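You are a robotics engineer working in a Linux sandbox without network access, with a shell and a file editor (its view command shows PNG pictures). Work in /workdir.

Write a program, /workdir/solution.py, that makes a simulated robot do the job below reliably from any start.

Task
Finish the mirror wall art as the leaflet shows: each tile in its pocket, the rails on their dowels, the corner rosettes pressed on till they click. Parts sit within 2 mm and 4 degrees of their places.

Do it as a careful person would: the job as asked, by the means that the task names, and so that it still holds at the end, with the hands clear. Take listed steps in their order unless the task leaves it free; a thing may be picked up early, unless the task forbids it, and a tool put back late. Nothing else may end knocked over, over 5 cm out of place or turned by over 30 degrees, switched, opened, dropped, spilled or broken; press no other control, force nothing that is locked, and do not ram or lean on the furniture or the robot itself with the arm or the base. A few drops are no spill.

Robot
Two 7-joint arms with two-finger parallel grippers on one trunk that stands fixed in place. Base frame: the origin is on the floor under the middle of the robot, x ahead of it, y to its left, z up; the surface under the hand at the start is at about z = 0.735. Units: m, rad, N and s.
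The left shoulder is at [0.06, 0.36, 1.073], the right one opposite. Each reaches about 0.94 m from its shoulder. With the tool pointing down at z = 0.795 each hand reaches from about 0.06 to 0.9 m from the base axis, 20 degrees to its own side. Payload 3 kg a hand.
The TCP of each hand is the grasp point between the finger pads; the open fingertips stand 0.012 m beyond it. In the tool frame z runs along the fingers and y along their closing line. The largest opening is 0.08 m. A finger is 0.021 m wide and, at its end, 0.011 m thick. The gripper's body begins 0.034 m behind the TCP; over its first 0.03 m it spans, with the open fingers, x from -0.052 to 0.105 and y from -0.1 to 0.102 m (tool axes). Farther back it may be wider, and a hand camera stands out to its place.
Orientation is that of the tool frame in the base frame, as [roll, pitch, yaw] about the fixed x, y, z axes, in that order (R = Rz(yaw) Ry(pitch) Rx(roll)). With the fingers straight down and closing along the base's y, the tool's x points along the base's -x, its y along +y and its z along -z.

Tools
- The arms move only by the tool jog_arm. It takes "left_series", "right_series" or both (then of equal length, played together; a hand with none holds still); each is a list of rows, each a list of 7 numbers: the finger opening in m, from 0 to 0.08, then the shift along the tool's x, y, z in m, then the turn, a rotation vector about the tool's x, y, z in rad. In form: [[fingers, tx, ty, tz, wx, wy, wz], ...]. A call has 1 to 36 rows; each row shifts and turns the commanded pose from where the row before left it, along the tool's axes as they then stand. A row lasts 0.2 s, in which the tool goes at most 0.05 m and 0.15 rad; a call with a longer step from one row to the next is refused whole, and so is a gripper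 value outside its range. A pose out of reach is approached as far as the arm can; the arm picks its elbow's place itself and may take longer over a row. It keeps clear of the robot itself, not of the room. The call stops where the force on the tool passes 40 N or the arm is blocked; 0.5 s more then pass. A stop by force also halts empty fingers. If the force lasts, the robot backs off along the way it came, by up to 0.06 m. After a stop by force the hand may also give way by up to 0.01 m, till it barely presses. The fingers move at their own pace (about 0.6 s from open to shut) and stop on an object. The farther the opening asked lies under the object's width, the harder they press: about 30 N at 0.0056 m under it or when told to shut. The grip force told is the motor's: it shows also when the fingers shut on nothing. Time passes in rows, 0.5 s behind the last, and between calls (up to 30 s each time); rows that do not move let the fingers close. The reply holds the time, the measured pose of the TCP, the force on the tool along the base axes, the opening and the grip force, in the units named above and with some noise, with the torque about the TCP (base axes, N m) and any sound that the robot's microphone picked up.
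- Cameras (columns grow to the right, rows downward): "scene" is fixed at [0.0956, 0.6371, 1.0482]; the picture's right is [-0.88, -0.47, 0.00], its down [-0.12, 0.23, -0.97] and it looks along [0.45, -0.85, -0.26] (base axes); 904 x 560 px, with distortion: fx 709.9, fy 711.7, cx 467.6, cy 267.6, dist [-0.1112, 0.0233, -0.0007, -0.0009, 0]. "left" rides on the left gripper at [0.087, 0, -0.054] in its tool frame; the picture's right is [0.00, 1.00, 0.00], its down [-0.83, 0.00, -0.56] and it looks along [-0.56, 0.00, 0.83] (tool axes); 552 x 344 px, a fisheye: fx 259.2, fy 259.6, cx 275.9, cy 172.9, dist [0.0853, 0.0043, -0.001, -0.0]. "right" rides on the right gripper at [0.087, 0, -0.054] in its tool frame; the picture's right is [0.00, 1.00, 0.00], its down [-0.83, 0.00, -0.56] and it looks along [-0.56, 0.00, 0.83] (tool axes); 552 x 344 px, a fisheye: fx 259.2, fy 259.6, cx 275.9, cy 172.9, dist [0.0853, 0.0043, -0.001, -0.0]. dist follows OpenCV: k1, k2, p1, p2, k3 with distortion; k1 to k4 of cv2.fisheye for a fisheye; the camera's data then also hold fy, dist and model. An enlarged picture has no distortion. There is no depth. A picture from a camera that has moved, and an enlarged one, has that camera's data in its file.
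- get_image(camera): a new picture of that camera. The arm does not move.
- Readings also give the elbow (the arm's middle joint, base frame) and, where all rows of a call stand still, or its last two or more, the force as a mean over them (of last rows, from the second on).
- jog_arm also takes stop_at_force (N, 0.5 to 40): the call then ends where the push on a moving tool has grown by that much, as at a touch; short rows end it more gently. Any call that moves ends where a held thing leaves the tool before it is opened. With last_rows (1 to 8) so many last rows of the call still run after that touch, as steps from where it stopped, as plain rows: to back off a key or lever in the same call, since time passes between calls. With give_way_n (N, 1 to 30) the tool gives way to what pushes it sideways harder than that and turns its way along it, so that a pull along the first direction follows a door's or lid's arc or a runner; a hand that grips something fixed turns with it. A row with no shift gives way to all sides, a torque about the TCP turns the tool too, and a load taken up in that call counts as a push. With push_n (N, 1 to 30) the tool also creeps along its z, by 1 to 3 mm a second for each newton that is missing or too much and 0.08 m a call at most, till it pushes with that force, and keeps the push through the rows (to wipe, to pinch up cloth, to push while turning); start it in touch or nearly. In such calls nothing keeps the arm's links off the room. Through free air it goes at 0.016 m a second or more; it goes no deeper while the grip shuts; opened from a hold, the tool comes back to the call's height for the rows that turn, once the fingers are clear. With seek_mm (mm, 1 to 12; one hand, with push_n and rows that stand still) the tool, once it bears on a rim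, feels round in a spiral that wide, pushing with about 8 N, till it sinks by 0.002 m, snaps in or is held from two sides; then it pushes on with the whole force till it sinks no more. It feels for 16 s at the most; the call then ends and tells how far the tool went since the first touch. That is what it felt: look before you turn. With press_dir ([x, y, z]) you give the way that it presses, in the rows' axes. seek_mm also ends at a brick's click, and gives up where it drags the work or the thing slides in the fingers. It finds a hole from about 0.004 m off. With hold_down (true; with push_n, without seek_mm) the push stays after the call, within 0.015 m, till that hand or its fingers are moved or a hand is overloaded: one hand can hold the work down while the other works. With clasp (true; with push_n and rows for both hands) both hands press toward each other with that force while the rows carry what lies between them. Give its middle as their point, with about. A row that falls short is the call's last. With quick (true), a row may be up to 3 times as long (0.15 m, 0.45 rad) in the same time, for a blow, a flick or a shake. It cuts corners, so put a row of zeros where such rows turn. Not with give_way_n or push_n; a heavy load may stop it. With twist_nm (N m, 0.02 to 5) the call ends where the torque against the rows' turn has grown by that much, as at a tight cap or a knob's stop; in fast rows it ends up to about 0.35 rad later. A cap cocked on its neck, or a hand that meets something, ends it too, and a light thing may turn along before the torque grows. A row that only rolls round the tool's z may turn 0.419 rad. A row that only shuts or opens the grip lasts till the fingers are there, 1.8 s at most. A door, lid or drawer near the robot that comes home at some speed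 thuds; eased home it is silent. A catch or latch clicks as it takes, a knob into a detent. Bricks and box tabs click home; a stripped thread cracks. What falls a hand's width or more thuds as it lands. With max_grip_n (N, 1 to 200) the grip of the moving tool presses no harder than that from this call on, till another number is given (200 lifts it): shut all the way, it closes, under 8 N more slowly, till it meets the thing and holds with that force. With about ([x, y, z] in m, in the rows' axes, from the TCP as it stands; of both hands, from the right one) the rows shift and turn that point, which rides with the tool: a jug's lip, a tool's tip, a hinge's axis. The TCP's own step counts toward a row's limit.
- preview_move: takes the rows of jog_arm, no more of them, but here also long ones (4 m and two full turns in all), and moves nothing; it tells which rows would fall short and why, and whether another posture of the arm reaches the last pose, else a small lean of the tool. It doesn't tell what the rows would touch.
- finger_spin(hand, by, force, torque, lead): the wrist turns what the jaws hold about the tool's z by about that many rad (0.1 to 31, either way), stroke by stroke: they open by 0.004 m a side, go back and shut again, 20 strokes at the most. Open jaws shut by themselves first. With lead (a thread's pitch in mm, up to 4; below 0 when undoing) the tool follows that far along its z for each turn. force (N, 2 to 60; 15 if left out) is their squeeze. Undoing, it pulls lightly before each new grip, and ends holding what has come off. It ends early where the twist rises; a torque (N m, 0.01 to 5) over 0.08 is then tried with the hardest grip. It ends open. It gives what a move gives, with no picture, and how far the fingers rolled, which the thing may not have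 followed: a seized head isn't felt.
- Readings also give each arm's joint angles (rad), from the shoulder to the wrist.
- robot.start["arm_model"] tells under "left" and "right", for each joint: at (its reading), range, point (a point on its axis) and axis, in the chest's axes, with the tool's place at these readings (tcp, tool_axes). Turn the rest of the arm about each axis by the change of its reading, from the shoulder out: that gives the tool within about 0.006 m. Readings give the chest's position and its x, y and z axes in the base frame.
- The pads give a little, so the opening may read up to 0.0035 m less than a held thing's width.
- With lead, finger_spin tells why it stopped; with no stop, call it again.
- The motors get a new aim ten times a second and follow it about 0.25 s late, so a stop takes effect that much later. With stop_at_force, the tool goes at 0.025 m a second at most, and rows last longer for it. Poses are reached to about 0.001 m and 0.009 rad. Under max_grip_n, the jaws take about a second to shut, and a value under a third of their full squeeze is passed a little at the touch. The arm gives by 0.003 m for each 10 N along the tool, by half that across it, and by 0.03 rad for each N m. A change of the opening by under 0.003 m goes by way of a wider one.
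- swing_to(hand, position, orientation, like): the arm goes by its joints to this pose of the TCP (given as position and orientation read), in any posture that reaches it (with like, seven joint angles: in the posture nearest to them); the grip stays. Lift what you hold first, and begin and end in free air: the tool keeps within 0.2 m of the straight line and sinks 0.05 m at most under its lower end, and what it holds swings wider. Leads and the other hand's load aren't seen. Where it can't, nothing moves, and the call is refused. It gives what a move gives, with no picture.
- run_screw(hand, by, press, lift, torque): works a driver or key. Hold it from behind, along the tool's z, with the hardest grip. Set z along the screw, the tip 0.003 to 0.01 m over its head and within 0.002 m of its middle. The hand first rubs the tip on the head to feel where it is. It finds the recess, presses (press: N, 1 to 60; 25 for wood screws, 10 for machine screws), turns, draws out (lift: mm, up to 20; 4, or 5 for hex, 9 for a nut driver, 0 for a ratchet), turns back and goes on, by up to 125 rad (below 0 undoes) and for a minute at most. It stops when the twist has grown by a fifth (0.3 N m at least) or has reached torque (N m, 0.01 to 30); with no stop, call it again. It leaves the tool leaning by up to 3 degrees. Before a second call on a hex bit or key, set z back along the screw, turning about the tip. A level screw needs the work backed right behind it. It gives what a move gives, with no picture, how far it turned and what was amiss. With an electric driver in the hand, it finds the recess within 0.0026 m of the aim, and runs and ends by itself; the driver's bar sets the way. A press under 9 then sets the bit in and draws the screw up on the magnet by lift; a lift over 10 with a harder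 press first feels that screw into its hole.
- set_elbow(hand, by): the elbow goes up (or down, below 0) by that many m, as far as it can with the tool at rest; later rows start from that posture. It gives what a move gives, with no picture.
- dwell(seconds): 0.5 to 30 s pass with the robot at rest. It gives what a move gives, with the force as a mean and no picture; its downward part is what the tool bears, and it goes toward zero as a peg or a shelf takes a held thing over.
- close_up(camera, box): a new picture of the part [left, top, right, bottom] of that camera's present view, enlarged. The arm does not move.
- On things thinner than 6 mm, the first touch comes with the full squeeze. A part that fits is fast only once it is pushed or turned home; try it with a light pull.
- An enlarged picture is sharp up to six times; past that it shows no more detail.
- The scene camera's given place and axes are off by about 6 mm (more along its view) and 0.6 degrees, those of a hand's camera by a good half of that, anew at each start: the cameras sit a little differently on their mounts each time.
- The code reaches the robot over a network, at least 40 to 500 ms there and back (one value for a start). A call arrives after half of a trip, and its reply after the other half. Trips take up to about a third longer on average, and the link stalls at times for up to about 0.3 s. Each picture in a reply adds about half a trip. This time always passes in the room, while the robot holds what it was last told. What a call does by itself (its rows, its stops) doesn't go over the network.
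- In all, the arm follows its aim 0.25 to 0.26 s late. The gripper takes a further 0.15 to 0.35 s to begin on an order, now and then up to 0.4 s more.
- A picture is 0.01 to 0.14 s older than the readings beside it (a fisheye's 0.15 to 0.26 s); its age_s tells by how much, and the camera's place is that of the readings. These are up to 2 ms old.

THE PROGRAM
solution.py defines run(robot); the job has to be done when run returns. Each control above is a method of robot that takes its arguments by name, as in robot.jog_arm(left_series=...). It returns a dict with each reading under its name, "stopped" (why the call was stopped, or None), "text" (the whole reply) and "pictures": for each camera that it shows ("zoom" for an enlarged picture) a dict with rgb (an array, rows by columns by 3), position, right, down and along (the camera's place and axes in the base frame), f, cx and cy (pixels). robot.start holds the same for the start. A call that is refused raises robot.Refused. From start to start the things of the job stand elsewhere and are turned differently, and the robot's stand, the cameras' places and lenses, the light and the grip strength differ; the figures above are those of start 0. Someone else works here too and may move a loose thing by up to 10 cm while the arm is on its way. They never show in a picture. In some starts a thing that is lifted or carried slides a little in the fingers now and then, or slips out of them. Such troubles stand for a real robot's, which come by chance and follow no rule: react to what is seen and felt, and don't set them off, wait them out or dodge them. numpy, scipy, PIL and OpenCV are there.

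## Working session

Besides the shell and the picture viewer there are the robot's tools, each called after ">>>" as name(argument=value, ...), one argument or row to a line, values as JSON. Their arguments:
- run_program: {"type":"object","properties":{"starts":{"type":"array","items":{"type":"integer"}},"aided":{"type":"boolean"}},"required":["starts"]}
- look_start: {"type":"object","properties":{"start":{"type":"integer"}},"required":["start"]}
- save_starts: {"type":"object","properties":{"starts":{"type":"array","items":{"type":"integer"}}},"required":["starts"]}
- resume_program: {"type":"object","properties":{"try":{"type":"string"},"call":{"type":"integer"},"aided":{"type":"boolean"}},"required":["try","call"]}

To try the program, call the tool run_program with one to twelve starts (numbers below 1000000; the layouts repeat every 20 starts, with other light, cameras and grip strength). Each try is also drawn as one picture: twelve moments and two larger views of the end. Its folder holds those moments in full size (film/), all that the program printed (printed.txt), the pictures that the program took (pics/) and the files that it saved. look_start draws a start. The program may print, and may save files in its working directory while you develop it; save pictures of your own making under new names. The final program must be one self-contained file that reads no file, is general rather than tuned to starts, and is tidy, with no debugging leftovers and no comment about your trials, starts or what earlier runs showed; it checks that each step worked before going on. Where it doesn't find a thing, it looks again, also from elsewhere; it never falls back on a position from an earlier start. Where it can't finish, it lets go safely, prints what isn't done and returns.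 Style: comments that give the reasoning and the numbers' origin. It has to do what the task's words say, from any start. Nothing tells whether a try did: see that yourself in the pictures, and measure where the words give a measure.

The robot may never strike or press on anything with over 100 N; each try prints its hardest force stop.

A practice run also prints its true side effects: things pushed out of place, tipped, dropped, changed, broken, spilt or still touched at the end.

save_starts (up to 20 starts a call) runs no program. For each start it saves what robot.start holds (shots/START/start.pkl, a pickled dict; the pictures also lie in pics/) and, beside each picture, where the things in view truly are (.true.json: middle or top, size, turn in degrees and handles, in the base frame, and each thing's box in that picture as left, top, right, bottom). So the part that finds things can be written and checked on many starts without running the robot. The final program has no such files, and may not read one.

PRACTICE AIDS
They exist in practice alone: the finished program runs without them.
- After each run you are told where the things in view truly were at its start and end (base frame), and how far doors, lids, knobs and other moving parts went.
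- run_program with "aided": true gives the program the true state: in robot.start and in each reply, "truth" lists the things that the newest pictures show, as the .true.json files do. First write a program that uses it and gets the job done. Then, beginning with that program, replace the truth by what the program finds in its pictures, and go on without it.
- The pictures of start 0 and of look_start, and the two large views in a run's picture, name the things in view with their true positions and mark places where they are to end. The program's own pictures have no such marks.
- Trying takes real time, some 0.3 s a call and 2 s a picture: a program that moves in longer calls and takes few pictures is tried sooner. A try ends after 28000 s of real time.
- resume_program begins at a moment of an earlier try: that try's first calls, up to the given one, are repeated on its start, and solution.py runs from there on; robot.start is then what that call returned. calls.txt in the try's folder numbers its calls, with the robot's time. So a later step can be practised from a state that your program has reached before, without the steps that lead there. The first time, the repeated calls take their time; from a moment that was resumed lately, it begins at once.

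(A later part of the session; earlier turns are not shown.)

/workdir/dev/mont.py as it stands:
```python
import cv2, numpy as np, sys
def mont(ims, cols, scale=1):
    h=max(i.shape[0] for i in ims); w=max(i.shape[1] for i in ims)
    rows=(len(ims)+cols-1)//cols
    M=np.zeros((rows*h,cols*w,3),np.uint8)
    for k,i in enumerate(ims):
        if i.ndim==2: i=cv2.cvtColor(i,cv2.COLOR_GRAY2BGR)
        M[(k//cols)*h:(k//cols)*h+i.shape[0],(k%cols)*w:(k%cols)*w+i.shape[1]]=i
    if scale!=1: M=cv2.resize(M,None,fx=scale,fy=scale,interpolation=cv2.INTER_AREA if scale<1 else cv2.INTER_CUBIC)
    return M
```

View /workdir/dev/m0.png

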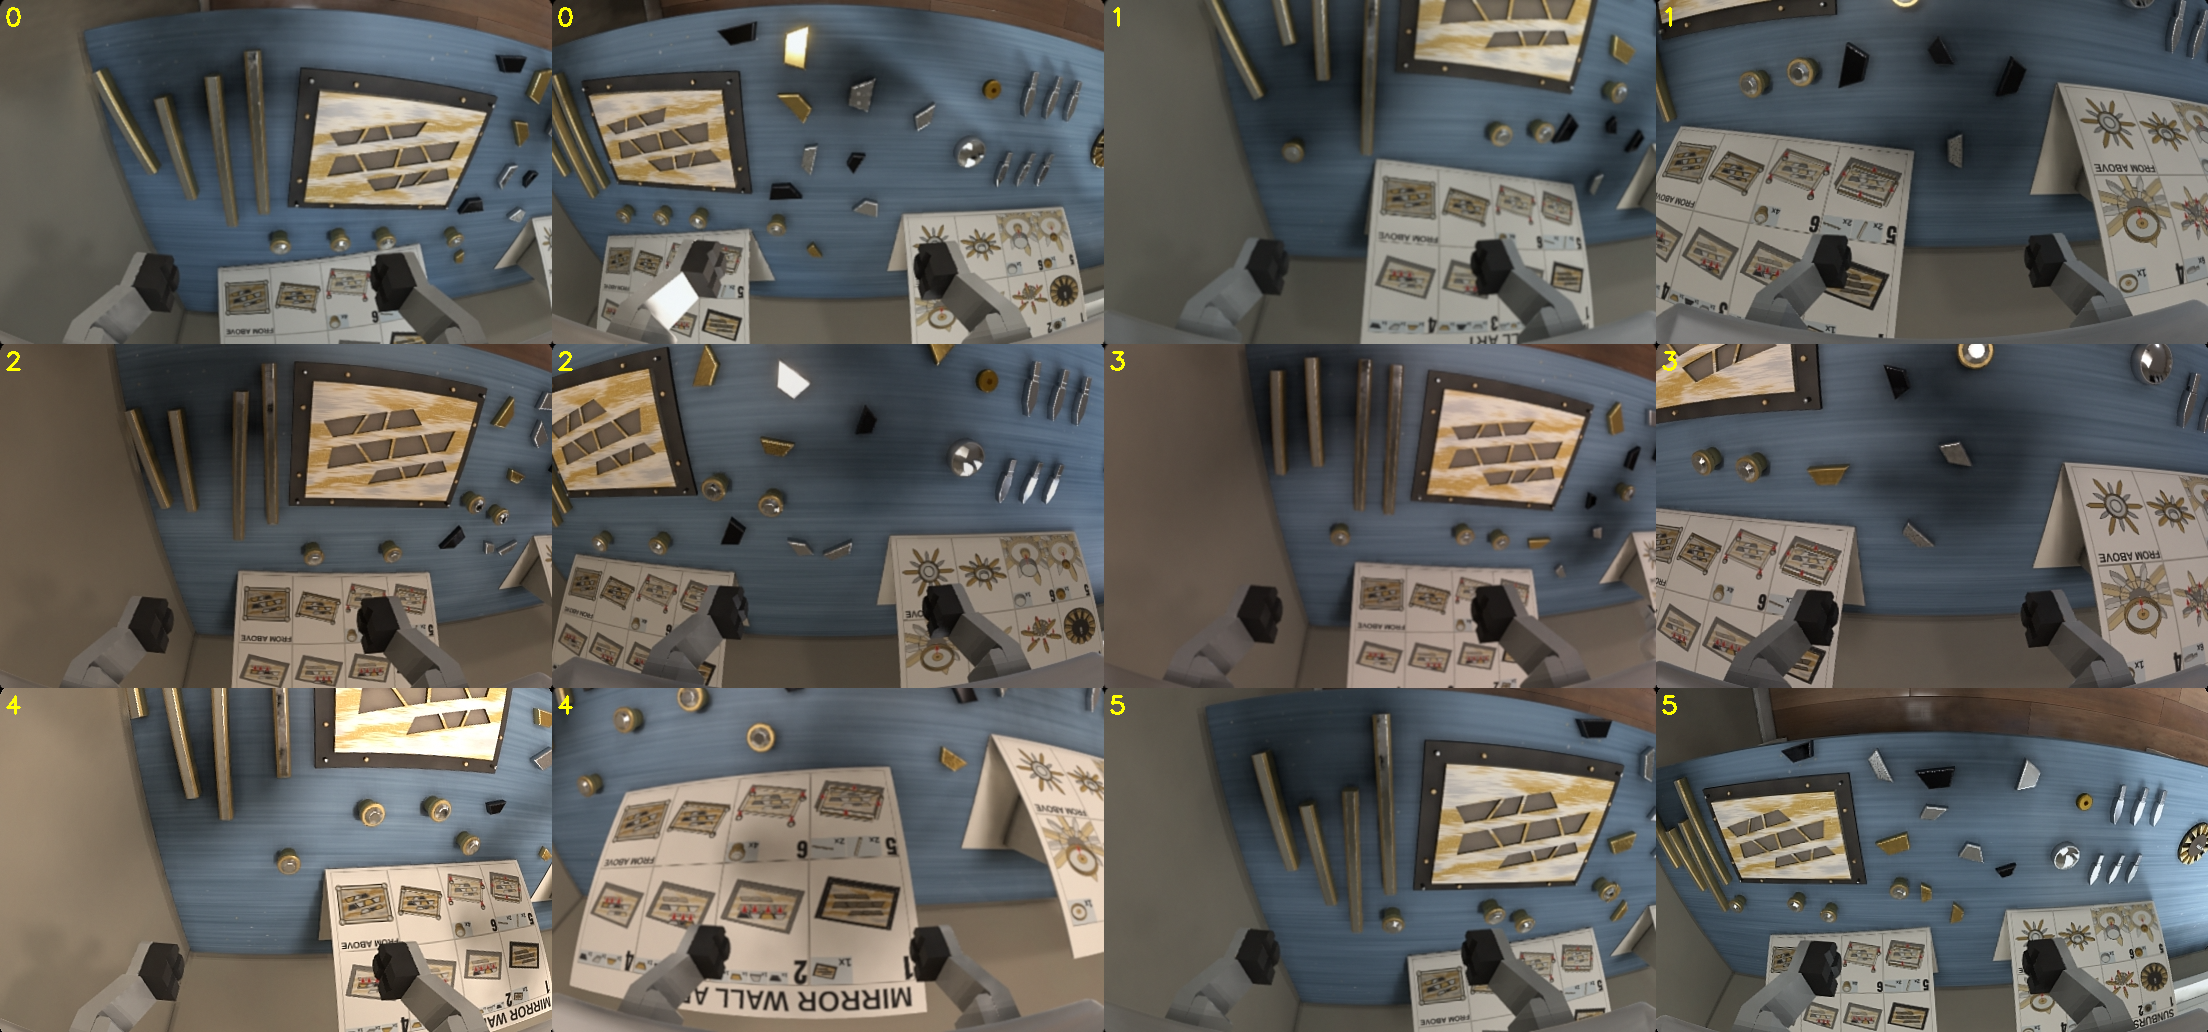

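View /workdir/dev/m6.png

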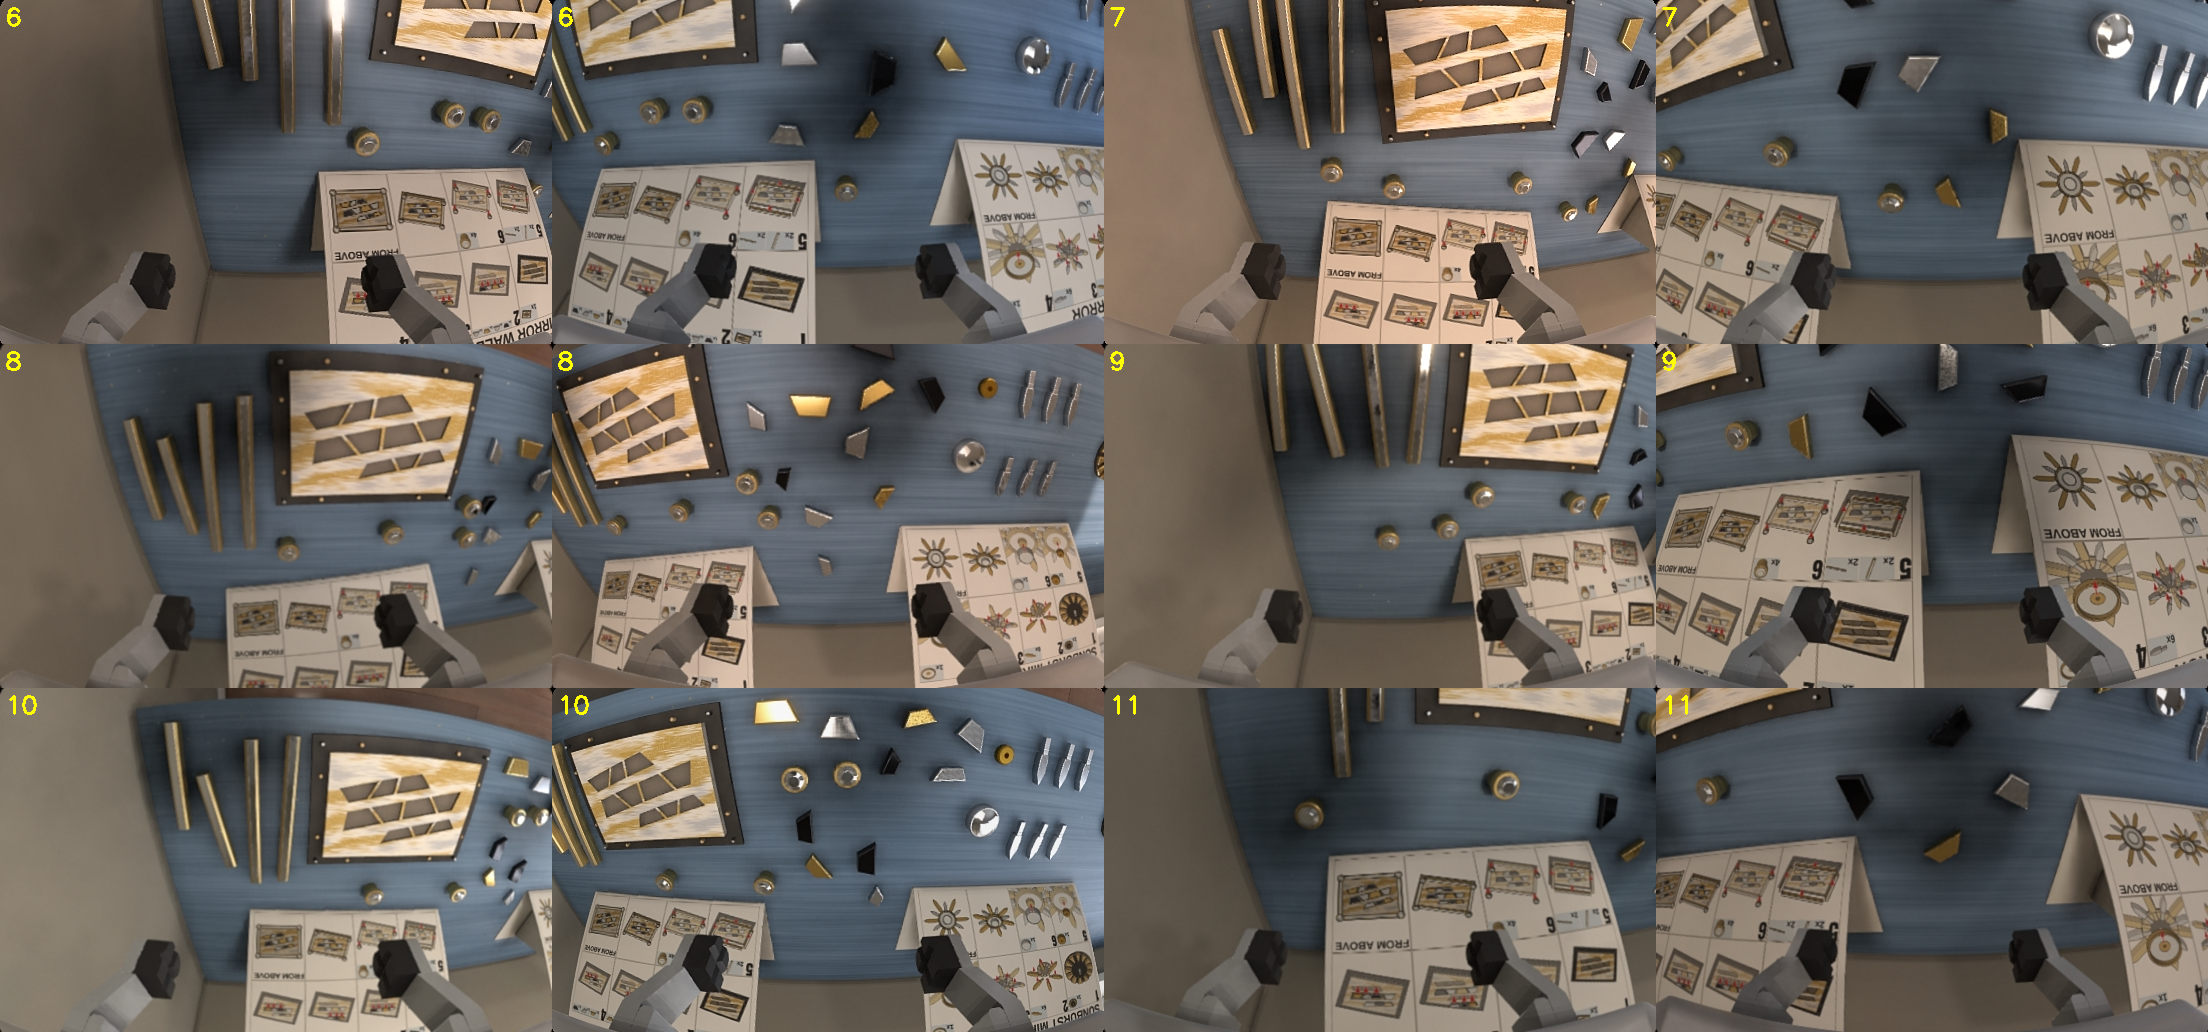

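View /workdir/dev/m12.png

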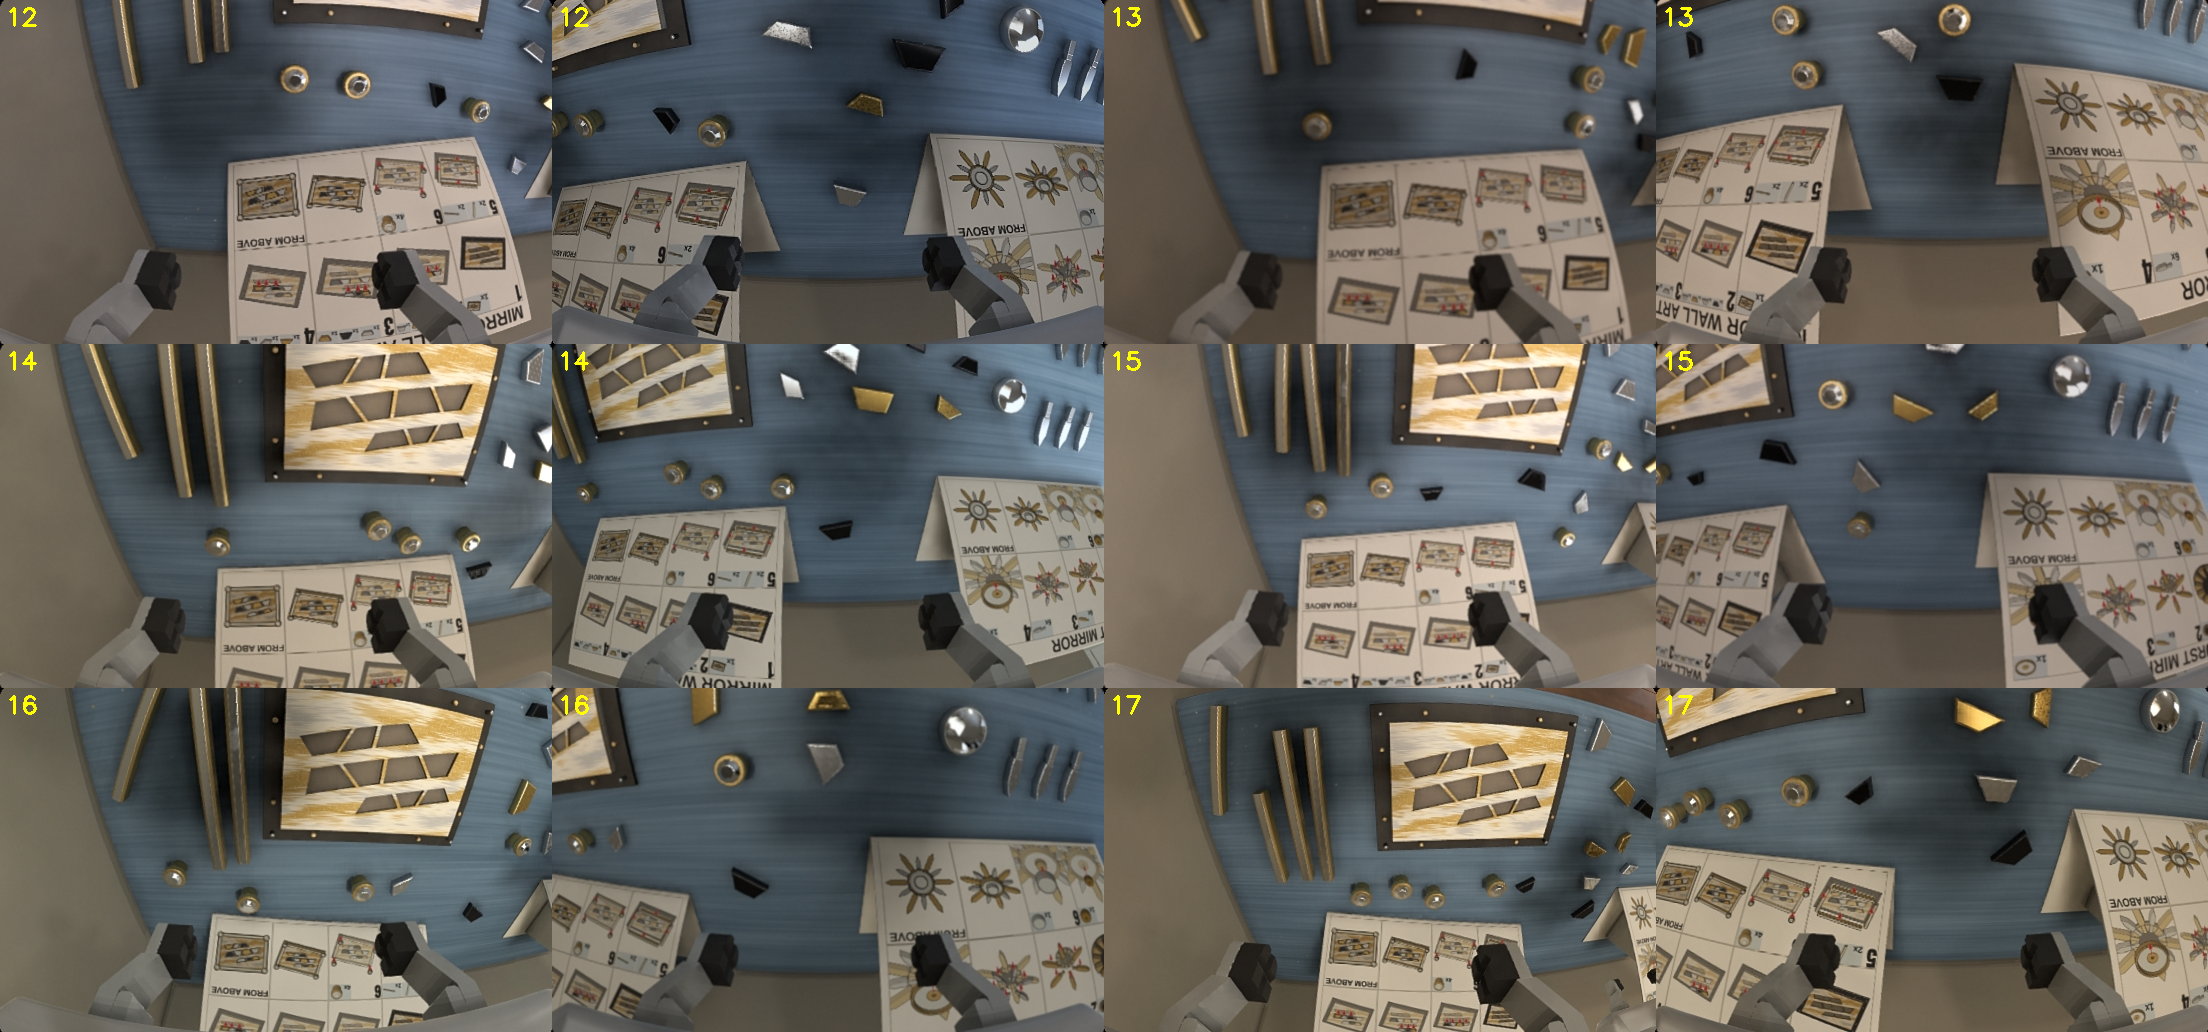

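```bash
cd /workdir; python3 - <<'E'
import json,pickle,numpy as np
for s in range(20):
    T={}
    for c in ('scene','left','right'):
        for t in json.load(open(f'/workdir/shots/{s}/pics/000_{c}.true.json'))['things']:
            T[(t['name'],tuple(t['centre']))]=t
    d=pickle.load(open(f'shots/{s}/start.pkl','rb'))
    L=list(T.values())
    tiles=np.array([t['centre'] for t in L if 'tile' in t['name']]); rails=np.array([t['centre']+[t['yaw']] for t in L if 'rail' in t['name']])
    p=L[0]
    print(s,'panel',p['centre'][:2],p['yaw'],'tiles x',tiles[:,0].min(),tiles[:,0].max(),'y',tiles[:,1].min(),tiles[:,1].max(),'rails x',rails[:,0].min(),rails[:,0].max(),'y',rails[:,1].min(),rails[:,1].max(),[int((y+90)%180-90) for y in rails[:,3]], 'L',d['left_position'],'R',d['right_position'],d['chest position'],d['pictures']['scene']['position'], round(d['pictures']['left']['f']),round(d['pictures']['right']['f']), [t['size'][:2] for t in L if 'tile' in t['name']]==[[0.047,0.02],[0.04,0.02],[0.057,0.02],[0.053,0.03],[0.06,0.03],[0.05,0.03],[0.061,0.03],[0.055,0.024],[0.045,0.024],[0.058,0.024]])
E
```

```text
0 panel [0.496, -0.216] 87.0 tiles x 0.345 0.769 y -0.056 0.212 rails x 0.444 0.506 y -0.598 -0.412 [2, 0, 5, 17] L [0.4061, 0.0591, 1.0481] R [0.4022, -0.3893, 1.0088] [-0.0, -0.0001, 1.073] [0.0956 0.6371 1.0482] 259 259 True
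1 panel [0.415, -0.267] -93.0 tiles x 0.334 0.719 y -0.108 0.177 rails x 0.388 0.524 y -0.654 -0.459 [-3, -2, 8, 19] L [0.6258, -0.0064, 1.0104] R [0.5184, -0.4436, 1.0619] [-0.0, 0.0001, 1.073] [0.1889 0.6711 1.1223] 259 259 True
2 panel [0.52, -0.246] -91.0 tiles x 0.39 0.743 y -0.053 0.238 rails x 0.532 0.567 y -0.612 -0.424 [0, -5, 0, 8] L [0.5371, 0.1106, 1.0167] R [0.4918, -0.4236, 1.051] [-0.0001, 0.0001, 1.0731] [ 0.2019 -0.383   2.1705] 259 259 True
3 panel [0.528, -0.231] 86.0 tiles x 0.404 0.831 y -0.094 0.242 rails x 0.474 0.526 y -0.597 -0.422 [-2, -4, -2, -7] L [0.6844, 0.039, 0.985] R [0.4767, -0.445, 1.0815] [0.0002, -0.0, 1.0729] [ 0.1839 -0.0245  1.7694] 259 259 True
4 panel [0.355, -0.243] -87.0 tiles x 0.285 0.607 y -0.061 0.216 rails x 0.311 0.428 y -0.623 -0.434 [3, -1, 3, 5] L [0.6228, -0.024, 1.0397] R [0.4726, -0.4376, 1.0445] [0.0001, 0.0, 1.0731] [ 0.0846 -0.0669  1.7977] 259 259 True
5 panel [0.525, -0.23] -90.0 tiles x 0.377 0.714 y -0.158 0.202 rails x 0.505 0.595 y -0.562 -0.421 [3, -1, 5, 5] L [0.4082, 0.0435, 1.0818] R [0.4612, -0.4357, 0.9882] [0.0, -0.0, 1.073] [ 0.3761 -0.3971  1.7918] 259 259 True
6 panel [0.34, -0.18] -91.0 tiles x 0.243 0.556 y -0.001 0.274 rails x 0.377 0.423 y -0.535 -0.38 [5, 2, 2, 9] L [0.4819, 0.0557, 1.0272] R [0.484, -0.452, 1.0208] [0.0, -0.0001, 1.0729] [ 0.0243 -0.122   1.7636] 259 259 True
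7 panel [0.425, -0.227] -84.0 tiles x 0.306 0.701 y -0.037 0.18 rails x 0.383 0.441 y -0.584 -0.425 [-3, 1, 0, 5] L [0.5515, 0.0957, 0.9845] R [0.442, -0.3699, 1.0528] [0.0, -0.0, 1.0731] [ 0.0719 -0.0776  1.7819] 259 259 True
8 panel [0.555, -0.289] -88.0 tiles x 0.464 0.858 y -0.076 0.178 rails x 0.605 0.635 y -0.63 -0.475 [-1, -3, 6, 2] L [0.5712, 0.0226, 1.0586] R [0.5476, -0.4303, 1.0292] [0.0001, 0.0, 1.073] [ 0.4618 -0.5692  1.7625] 259 259 True
9 panel [0.436, -0.238] -90.0 tiles x 0.328 0.611 y -0.051 0.22 rails x 0.415 0.444 y -0.612 -0.421 [-3, 6, -3, 10] L [0.6132, 0.1101, 0.989] R [0.486, -0.4708, 1.0394] [0.0, 0.0001, 1.0732] [ 0.0108 -0.1306  1.7765] 259 259 True
10 panel [0.563, -0.287] -89.0 tiles x 0.47 0.778 y -0.066 0.205 rails x 0.517 0.593 y -0.633 -0.47 [-3, 0, 10, -2] L [0.5437, -0.0019, 1.0478] R [0.499, -0.4885, 1.0657] [-0.0, 0.0, 1.0732] [0.3352 0.6613 1.1598] 259 259 True
11 panel [0.362, -0.19] -88.0 tiles x 0.23 0.643 y -0.018 0.263 rails x 0.314 0.414 y -0.56 -0.378 [-1, 1, -6, -3] L [0.5558, 0.0657, 0.9753] R [0.5404, -0.376, 0.9998] [0.0, -0.0001, 1.0731] [0.1414 0.0544 1.7844] 259 259 True
12 panel [0.345, -0.18] -88.0 tiles x 0.251 0.661 y -0.081 0.3 rails x 0.309 0.449 y -0.521 -0.39 [0, 0, -5, -1] L [0.5121, 0.1325, 0.9753] R [0.5316, -0.323, 1.0385] [0.0, -0.0, 1.073] [-0.0942 -0.0154  1.4943] 259 259 True
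13 panel [0.351, -0.175] -90.0 tiles x 0.26 0.598 y -0.19 0.277 rails x 0.332 0.39 y -0.554 -0.375 [5, 0, 3, 18] L [0.5939, 0.1613, 1.0173] R [0.5354, -0.299, 1.012] [0.0, 0.0, 1.0728] [-0.1068  0.248   1.6621] 259 259 True
14 panel [0.375, -0.18] -90.0 tiles x 0.242 0.674 y 0.025 0.276 rails x 0.228 0.392 y -0.516 -0.389 [1, -1, 89, 11] L [0.4788, 0.0782, 1.0624] R [0.4222, -0.3156, 0.9931] [0.0, -0.0, 1.073] [ 0.1728 -0.2939  1.8061] 259 259 True
15 panel [0.411, -0.207] -91.0 tiles x 0.32 0.617 y -0.288 0.243 rails x 0.41 0.443 y -0.589 -0.427 [-3, 0, -8, 0] L [0.5373, 0.1291, 1.029] R [0.4783, -0.3778, 1.0707] [-0.0, 0.0, 1.0729] [-0.1501  0.2544  1.563 ] 259 259 True
16 panel [0.466, -0.294] -92.0 tiles x 0.351 0.742 y -0.216 0.18 rails x 0.325 0.492 y -0.601 -0.475 [0, 0, 89, -31] L [0.5918, 0.1011, 0.9775] R [0.4771, -0.4244, 1.0002] [-0.0001, 0.0001, 1.0731] [ 0.101  -0.4038  2.1406] 259 259 True
17 panel [0.401, -0.202] -87.0 tiles x 0.308 0.679 y -0.06 0.208 rails x 0.361 0.492 y -0.578 -0.431 [0, 2, 2, -14] L [0.5817, 0.022, 0.982] R [0.38, -0.3451, 1.0502] [0.0, 0.0, 1.0729] [-0.3416  1.8203  1.3187] 259 259 True
18 panel [0.349, -0.23] -91.0 tiles x 0.269 0.669 y -0.03 0.226 rails x 0.323 0.388 y -0.622 -0.421 [-5, 0, -3, -15] L [0.6166, 0.1143, 1.0736] R [0.3884, -0.3469, 1.0393] [-0.0, -0.0001, 1.0729] [-0.0413  0.2265  1.6528] 259 259 True
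19 panel [0.493, -0.231] -87.0 tiles x 0.413 0.687 y -0.213 0.243 rails x 0.507 0.53 y -0.591 -0.421 [-3, 2, -3, -13] L [0.4833, 0.0428, 1.038] R [0.5584, -0.4183, 1.0259] [-0.0003, 0.0, 1.0731] [-0.6499  1.692   1.2272] 259 259 True
```

```bash
cd /workdir; cat > dev/base.py <<'E'
import numpy as np, cv2, pickle, time
from scipy.spatial.transform import Rotation as Rot
def pose(r,h):
    return np.array(r[h+'_position'],float), Rot.from_euler('xyz',r[h+'_orientation']).as_matrix()
def down(yaw=0.,pitch=0.):
    return Rot.from_euler('z',yaw).as_matrix()@Rot.from_euler('y',pitch).as_matrix()@np.diag([-1.,1,-1])
def rows_to(p,R,p1,R1,g,step=0.045,turn=0.14):
    w=Rot.from_matrix(R.T@R1).as_rotvec()
    n=int(max(1,np.ceil(np.linalg.norm(p1-p)/step),np.ceil(np.linalg.norm(w)/turn)))
    rows=[]; Rc=R.copy()
    for i in range(n):
        rows.append([g,*(Rc.T@((p1-p)/n)),*(w/n)]); Rc=Rc@Rot.from_rotvec(w/n).as_matrix()
    return [[float(v) for v in r] for r in rows]
class X:
    def __init__(s,robot): s.r=robot; s.last=robot.start; s.log=[]
    def go(s,h,p1,R1,g=0.08,**k):
        p,R=pose(s.last,h)
        rows=rows_to(p,R,np.array(p1,float),R1,g,**{a:k.pop(a) for a in ('step','turn') if a in k})
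        for i in range(0,len(rows),36):
            s.last=s.r.jog_arm(**{h+'_series':rows[i:i+36]},**k)
        p,R=pose(s.last,h)
        print('go',h,np.round(p1,4),'err mm',np.round((p-p1)*1000,1),'rot',np.round(Rot.from_matrix(R@R1.T).as_rotvec(),4),s.last['stopped'],list(s.last.get('pictures',{})),s.last['time'])
        return s.last
    def save(s,name,r):
        pickle.dump(r,open(name+'.pkl','wb'))
        for c,p in r['pictures'].items(): cv2.imwrite(f'{name}_{c}.png',p['rgb'][:,:,::-1])
E
cat dev/base.py > solution.py; cat >> solution.py <<'E'
def run(robot):
    x=X(robot)
    print([a for a in dir(robot) if not a.startswith('_')])
    r=x.go('left',[0.40,0.30,1.05],down())
    print(r['text']); print(r.keys())
    x.go('right',[0.62,-0.25,0.98],down(0,-0.35))
    r=robot.get_image(camera='right'); x.save('a',r); print(r['text'])
    r=robot.close_up(camera='right',box=[150,60,400,260]); x.save('b',r); print(r['text']); print({k:(v if k!='rgb' else v.shape) for k,v in r['pictures']['zoom'].items()})
    x.go('right',[0.55,-0.216,0.93],down(0,0.3))
    r=robot.get_image(camera='right'); x.save('c',r)
    r=robot.close_up(camera='right',box=[76,0,476,250]); x.save('d',r); print({k:(v if k!='rgb' else v.shape) for k,v in r['pictures']['zoom'].items()})
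    r=robot.close_up(camera='right',box=[226,100,326,162]); x.save('e',r); print({k:(v if k!='rgb' else v.shape) for k,v in r['pictures']['zoom'].items()})
    r=robot.close_up(camera='scene',box=[220,100,450,320]); x.save('f',r); print({k:(v if k!='rgb' else v.shape) for k,v in r['pictures']['zoom'].items()})
E
```

```text
(no output)
```

>>> run_program(
  starts=[0],
  aided=true,
)

```text
start 0: the program ran to its end; ended at 8 s after 9 calls; force stops 0; side effects: none; picture: runs/003_start0/film.png
truly, at the start (base frame, m): painted art panel middle [0.496, -0.216, 0.745], turned 87.0 degrees; gold mirror tile middle [0.769, 0.035, 0.742], turned 25.0 degrees; black mirror tile middle [0.544, 0.107, 0.742], turned 154.0 degrees; silver mirror tile middle [0.538, 0.032, 0.742], turned -12.0 degrees; silver mirror tile middle [0.641, 0.139, 0.742], turned 71.0 degrees; gold mirror tile middle [0.364, 0.021, 0.742], turned -7.0 degrees; silver mirror tile middle [0.429, 0.11, 0.742], turned 172.0 degrees; black mirror tile middle [0.606, -0.013, 0.742], turned -86.0 degrees; black mirror tile middle [0.345, -0.056, 0.742], turned 98.0 degrees; silver mirror tile middle [0.461, 0.212, 0.742], turned 128.0 degrees; gold mirror tile middle [0.445, 0.019, 0.742], turned 39.0 degrees; long frame rail middle [0.479, -0.412, 0.746], turned -178.0 degrees; long frame rail middle [0.506, -0.463, 0.746], turned 0.0 degrees; short frame rail middle [0.489, -0.528, 0.746], turned 5.0 degrees; short frame rail middle [0.444, -0.598, 0.746], turned -163.0 degrees; corner rosette middle [0.68, -0.032, 0.754], turned -91.0 degrees
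truly, at the end (base frame, m): painted art panel middle [0.496, -0.216, 0.745], turned 87.0 degrees; gold mirror tile middle [0.769, 0.035, 0.742], turned 25.0 degrees; black mirror tile middle [0.544, 0.107, 0.742], turned 154.0 degrees; silver mirror tile middle [0.538, 0.032, 0.742], turned -12.0 degrees; silver mirror tile middle [0.641, 0.139, 0.742], turned 71.0 degrees; gold mirror tile middle [0.364, 0.021, 0.742], turned -7.0 degrees; silver mirror tile middle [0.429, 0.11, 0.742], turned 172.0 degrees; black mirror tile middle [0.606, -0.013, 0.742], turned -86.0 degrees; black mirror tile middle [0.345, -0.056, 0.742], turned 98.0 degrees; silver mirror tile middle [0.461, 0.212, 0.742], turned 128.0 degrees; gold mirror tile middle [0.445, 0.019, 0.742], turned 39.0 degrees; long frame rail middle [0.479, -0.412, 0.746], turned -178.0 degrees; long frame rail middle [0.506, -0.463, 0.746], turned 0.0 degrees; short frame rail middle [0.489, -0.528, 0.746], turned 5.0 degrees; short frame rail middle [0.444, -0.598, 0.746], turned -163.0 degrees; corner rosette middle [0.68, -0.032, 0.754], turned -91.0 degrees
]
left_orientation: [-3.137, 0.0, -3.142]
left_ft_force: [0.0, 0.5, 0.0]
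left_wrist_torque: [0.03, -0.01, 0.03]
left_grip_width: 0.0801
left_grip_force: 0.1
left_joint angles: [-0.227, -0.66, 0.377, 2.707, 0.265, 1.075, -0.052]
left_elbow: [-0.0656, 0.2999, 1.3704]
right_position: [0.4022, -0.3894, 1.0087]
right_orientation: [-3.142, 0.0, -3.14]
right_ft_force: [-0.1, 0.5, -0.4]
right_wrist_torque: [0.0, 0.02, 0.02]
right_grip_width: 0.0799
right_grip_force: 0.1
right_joint angles: [-0.127, -0.564, 0.044, 2.791, 0.03, 0.916, -0.11]
right_elbow: [-0.0382, -0.3421, 1.3846]
left joints allow a turn about the tool's z of: [4.712, -2.793]
chest position: [-0.0, -0.0002, 1.073]
chest axes: [[1.0, 0.0001, 0.0], [-0.0001, 1.0, 0.0001], [0.0, -0.0001, 1.0]]
dict_keys(['stopped', 'text', 'time', 'left_position', 'left_orientation', 'left_ft_force', 'left_wrist_torque', 'left_grip_width', 'left_grip_force', 'left_joint angles', 'left_elbow', 'right_position', 'right_orientation', 'right_ft_force', 'right_wrist_torque', 'right_grip_width', 'right_grip_force', 'right_joint angles', 'right_elbow', "left joints allow a turn about the tool's z of", 'chest position', 'chest axes', 'truth', 'pictures'])
go right [ 0.62 -0.25  0.98] err mm [ 0.2 -1.3 -0.2] rot [-0.0004 -0.001  -0.0007] None [] 3.9
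taken
1.97 times; it has an f, cx and cy of its own
{'position': array([ 0.5194, -0.2518,  1.0001]), 'right': array([0.002 , 1.    , 0.0019]), 'down': array([ 0.5814, -0.0027,  0.8136]), 'along': array([ 8.136e-01, -5.000e-04, -5.814e-01]), 'f': 511.9, 'cx': 278.1, 'cy': 306.3, 'age_s': 0.18, 'rgb': (552, 552, 3)}
go right [ 0.55  -0.216  0.93 ] err mm [-1.7  1.8  1.9] rot [ 0.0015 -0.001  -0.0009] None [] 6.4
{'position': array([ 0.4811, -0.2141,  1.009 ]), 'right': array([0.0024, 1.    , 0.0013]), 'down': array([ 0.9558, -0.0027,  0.2941]), 'along': array([ 2.941e-01,  6.000e-04, -9.558e-01]), 'f': 263.6, 'cx': 275.6, 'cy': 347.7, 'age_s': 0.19, 'rgb': (552, 552, 3)}
{'position': array([ 0.4811, -0.2142,  1.0089]), 'right': array([0.0025, 1.    , 0.0013]), 'down': array([ 0.9558, -0.0027,  0.2943]), 'along': array([ 2.943e-01,  5.000e-04, -9.558e-01]), 'f': 1388.7, 'cx': 275.1, 'cy': 505.9, 'age_s': 0.192, 'rgb': (552, 552, 3)}
{'position': array([0.0956, 0.6371, 1.0482]), 'right': array([-0.8828, -0.4697,  0.    ]), 'down': array([-0.1213,  0.228 , -0.9661]), 'along': array([ 0.4538, -0.8528, -0.2583]), 'f': 1794.1, 'cx': 792.8, 'cy': 430.1, 'age_s': 0.09, 'rgb': (564, 904, 3)}
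```

```bash
cd /workdir; ls -R runs/003_start0; cat runs/003_start0/calls.txt; head -12 runs/003_start0/printed.txt; cd runs/003_start0; python3 -c "
import sys; sys.path.insert(0,'/workdir/dev')
from mont import *
import glob
ims=[cv2.imread(glob.glob('**/'+n+'.png',recursive=True)[0]) for n in ('a_right','b_zoom','c_right','d_zoom','e_zoom')]
cv2.imwrite('/workdir/dev/t.png',mont(ims,3))
"
```

```text
runs/003_start0:
a.pkl
a_right.png
b.pkl
b_zoom.png
c.pkl
c_right.png
calls.txt
d.pkl
d_zoom.png
e.pkl
e_zoom.png
f.pkl
f_zoom.png
film
film.png
pics
printed.txt
solution.py

runs/003_start0/film:
00_0s.png
01_0s.png
02_0s.png
03_7s.png
04_7s.png
05_7s.png
06_7s.png
07_7s.png
08_7s.png
09_8s.png
10_8s.png
11_8s.png

runs/003_start0/pics:
000_left.json
000_left.png
000_right.json
000_right.png
000_scene.json
000_scene.png
003_right.json
003_right.png
004_zoom.json
004_zoom.png
007_right.json
007_right.png
008_zoom.json
008_zoom.png
009_zoom.json
009_zoom.png
010_zoom.json
010_zoom.png
1 1.9 s jog_arm
2 3.9 s jog_arm
3 4.1 s get_image
4 4.5 s close_up
5 6.4 s jog_arm
6 6.7 s get_image
7 7.0 s close_up
8 7.4 s close_up
9 7.7 s close_up
['Refused', 'start']
go left [0.4  0.3  1.05] err mm [1.2 1.  0.2] rot [-0.0046  0.     -0.0004] None [] 1.9
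time: 1.9
left_position: [0.4012, 0.301, 1.0502]
left_orientation: [-3.137, 0.0, -3.142]
left_ft_force: [0.0, 0.5, 0.0]
left_wrist_torque: [0.03, -0.01, 0.03]
left_grip_width: 0.0801
left_grip_force: 0.1
left_joint angles: [-0.227, -0.66, 0.377, 2.707, 0.265, 1.075, -0.052]
left_elbow: [-0.0656, 0.2999, 1.3704]
right_position: [0.4022, -0.3894, 1.0087]
```

View /workdir/dev/t.png

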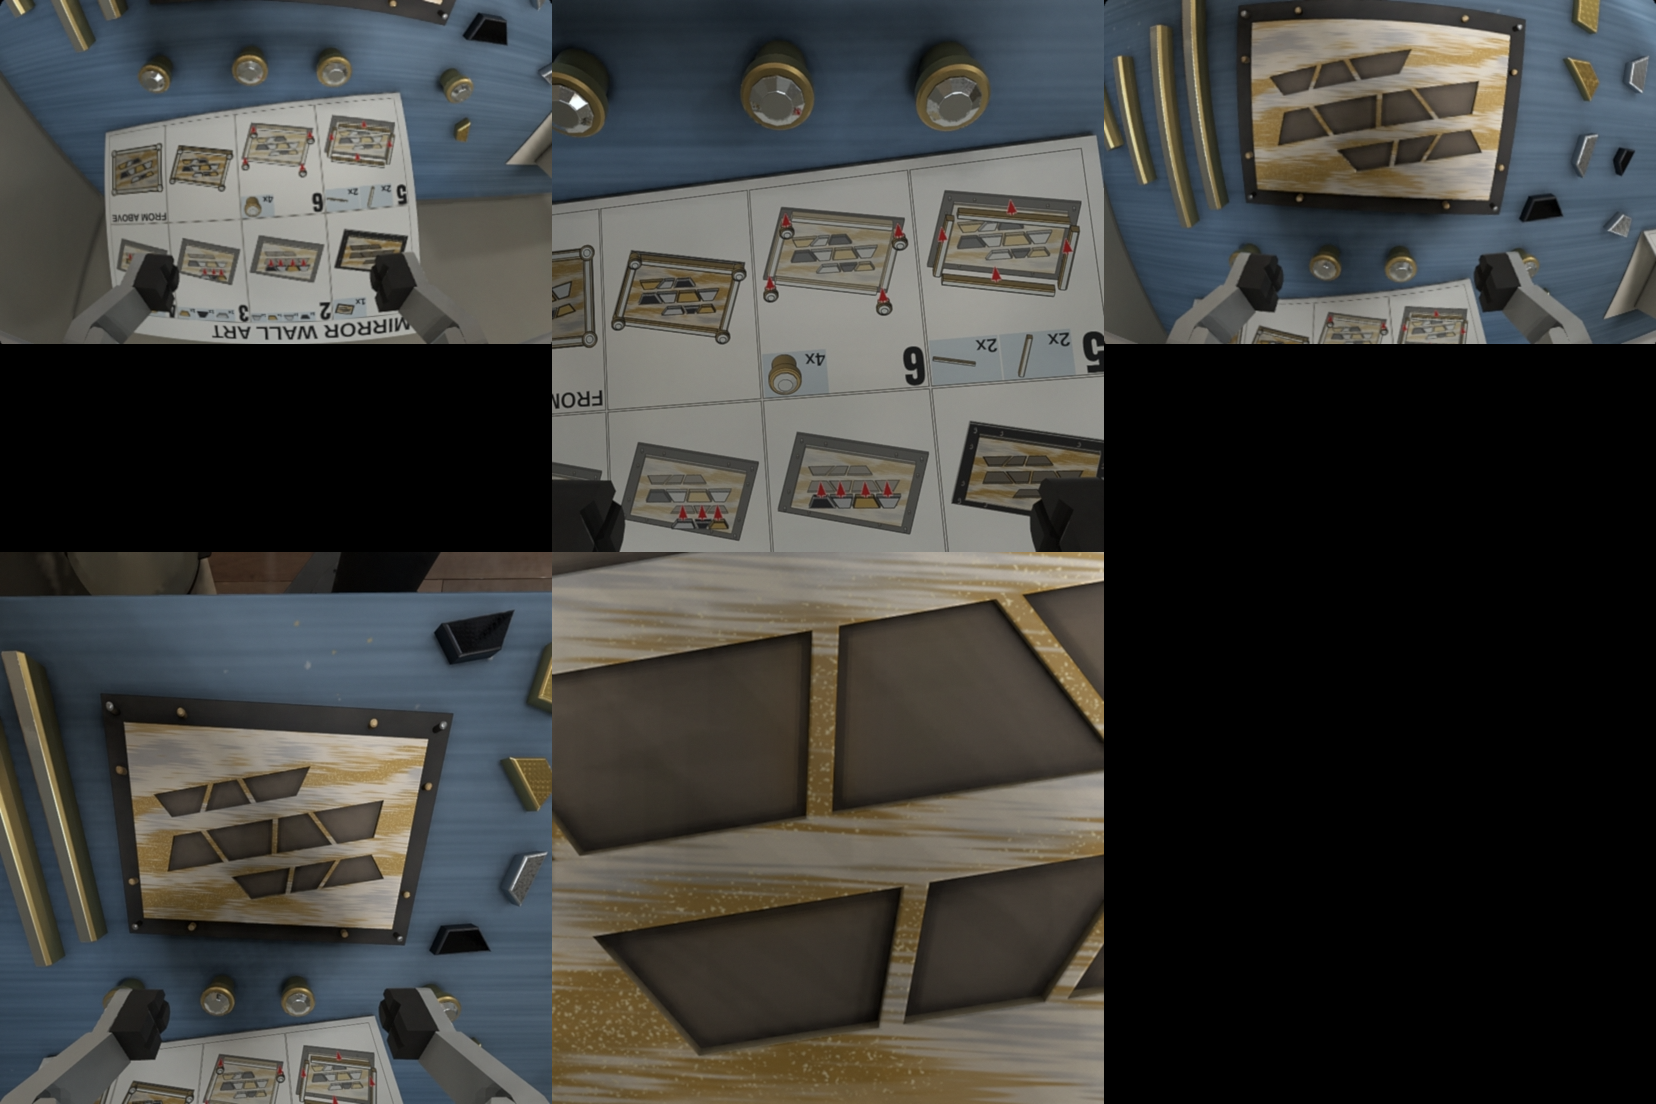

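View /workdir/runs/003_start0/film.png

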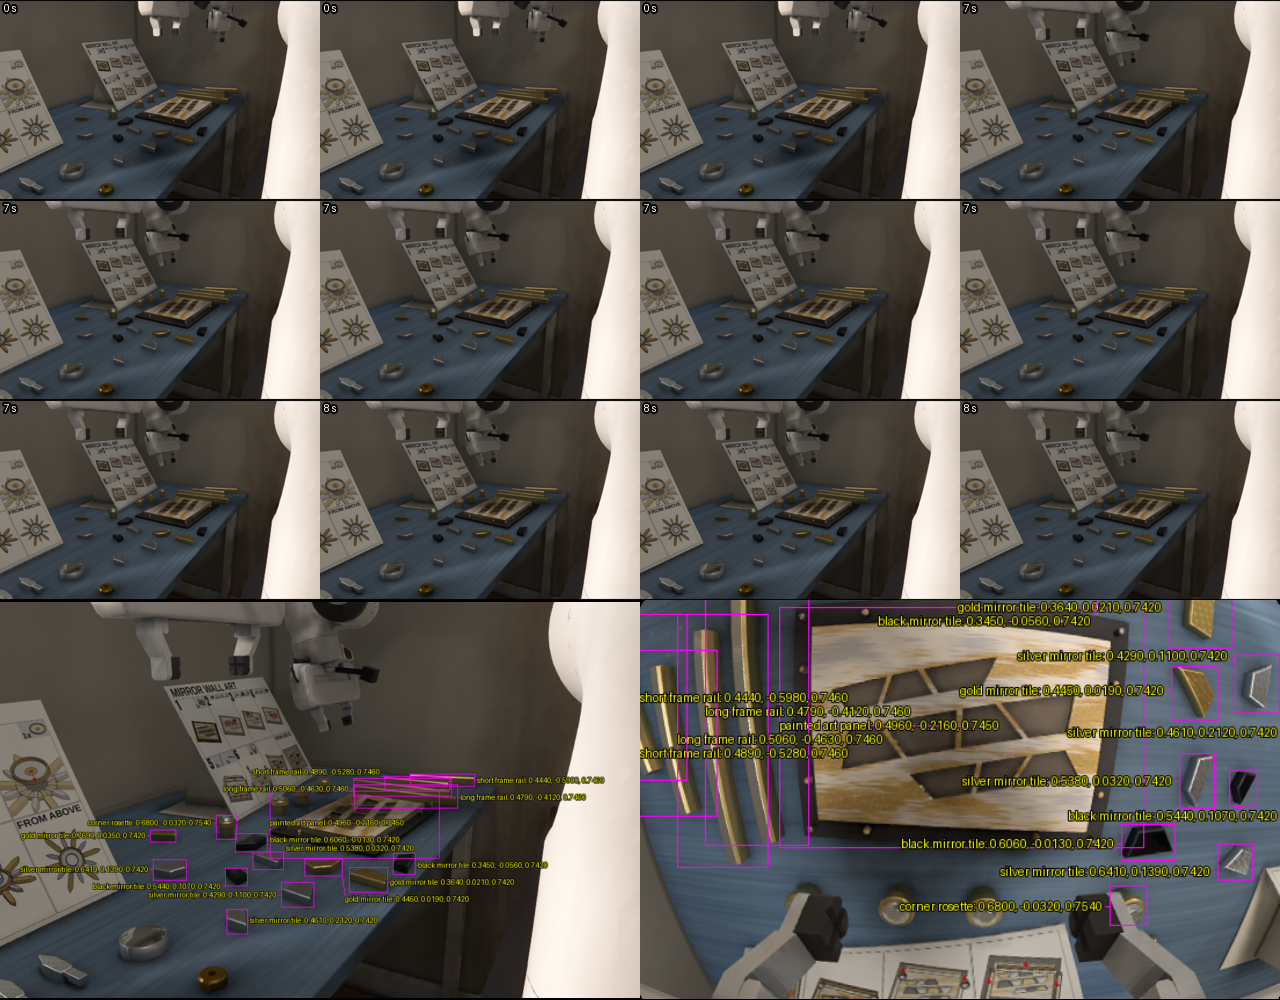

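```bash
cd /workdir; cat >> dev/base.py <<'E'
def fish(p,P):
    d=np.array(P,float)-p['position']; x,y,z=d@p['right'],d@p['down'],d@p['along']
    r=np.hypot(x,y); th=np.arctan2(r,z); k=p['dist']
    td=th*(1+k[0]*th**2+k[1]*th**4+k[2]*th**6+k[3]*th**8)
    return p['cx']+p['f']*td*x/max(r,1e-9), p['cy']+p['fy']*td*y/max(r,1e-9)
def zoom_at(x,h,P,half,name,pic):
    u,v=fish(pic,P)
    r=x.r.close_up(camera=h,box=[int(u-half),int(v-half),int(u+half),int(v+half)]); x.save(name,r)
    print(name,round(u),round(v),{k:(v if k!='rgb' else v.shape) for k,v in r['pictures']['zoom'].items() if k in('f','cx','cy')},r['text'])
E
cat dev/base.py > solution.py; cat >> solution.py <<'E'
def run(robot):
    x=X(robot)
    r=x.go('left',[0.40,0.30,1.05],down())
    x.go('right',[0.62,-0.25,1.0],down(0,-0.5))
    r=robot.get_image(camera='right'); x.save('a',r)
    for i,b in enumerate([[100,60,190,150],[165,60,255,150],[235,50,325,140],[320,45,410,135],[100,150,190,240],[165,150,255,240],[240,150,330,240],[320,150,410,240]]):
        r=robot.close_up(camera='right',box=b); x.save(f'l{i}',r)
    # low views of the panel's corner
    x.go('right',[0.40,-0.30,0.86],down(0,-0.3))
    pic=robot.get_image(camera='right'); x.save('b',pic); pic=pic['pictures']['right']
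    zoom_at(x,'right',[0.395,-0.345,0.752],25,'p0',pic)
    zoom_at(x,'right',[0.39,-0.29,0.752],25,'p1',pic)
    zoom_at(x,'right',[0.47,-0.28,0.752],30,'p2',pic)
    zoom_at(x,'right',[0.36,-0.416,0.746],30,'p3',pic)
    zoom_at(x,'right',[0.385,-0.463,0.746],30,'p4',pic)
    x.go('right',[0.60,-0.15,0.85],down(0,-0.3))
    pic=robot.get_image(camera='right'); x.save('c',pic); pic=pic['pictures']['right']
    zoom_at(x,'right',[0.68,-0.032,0.754],25,'q0',pic)
    zoom_at(x,'right',[0.68,-0.16,0.754],30,'q1',pic)
    zoom_at(x,'right',[0.606,-0.013,0.742],35,'q2',pic)
    x.go('left',[0.46,0.07,0.86],down(0,0.0))
    pic=robot.get_image(camera='left'); x.save('d',pic); pic=pic['pictures']['left']
    zoom_at(x,'left',[0.445,0.019,0.742],45,'r0',pic)
    zoom_at(x,'left',[0.429,0.11,0.742],45,'r1',pic)
    zoom_at(x,'left',[0.544,0.107,0.742],35,'r2',pic)
    zoom_at(x,'left',[0.538,0.032,0.742],35,'r3',pic)
E
```

```text
(no output)
```

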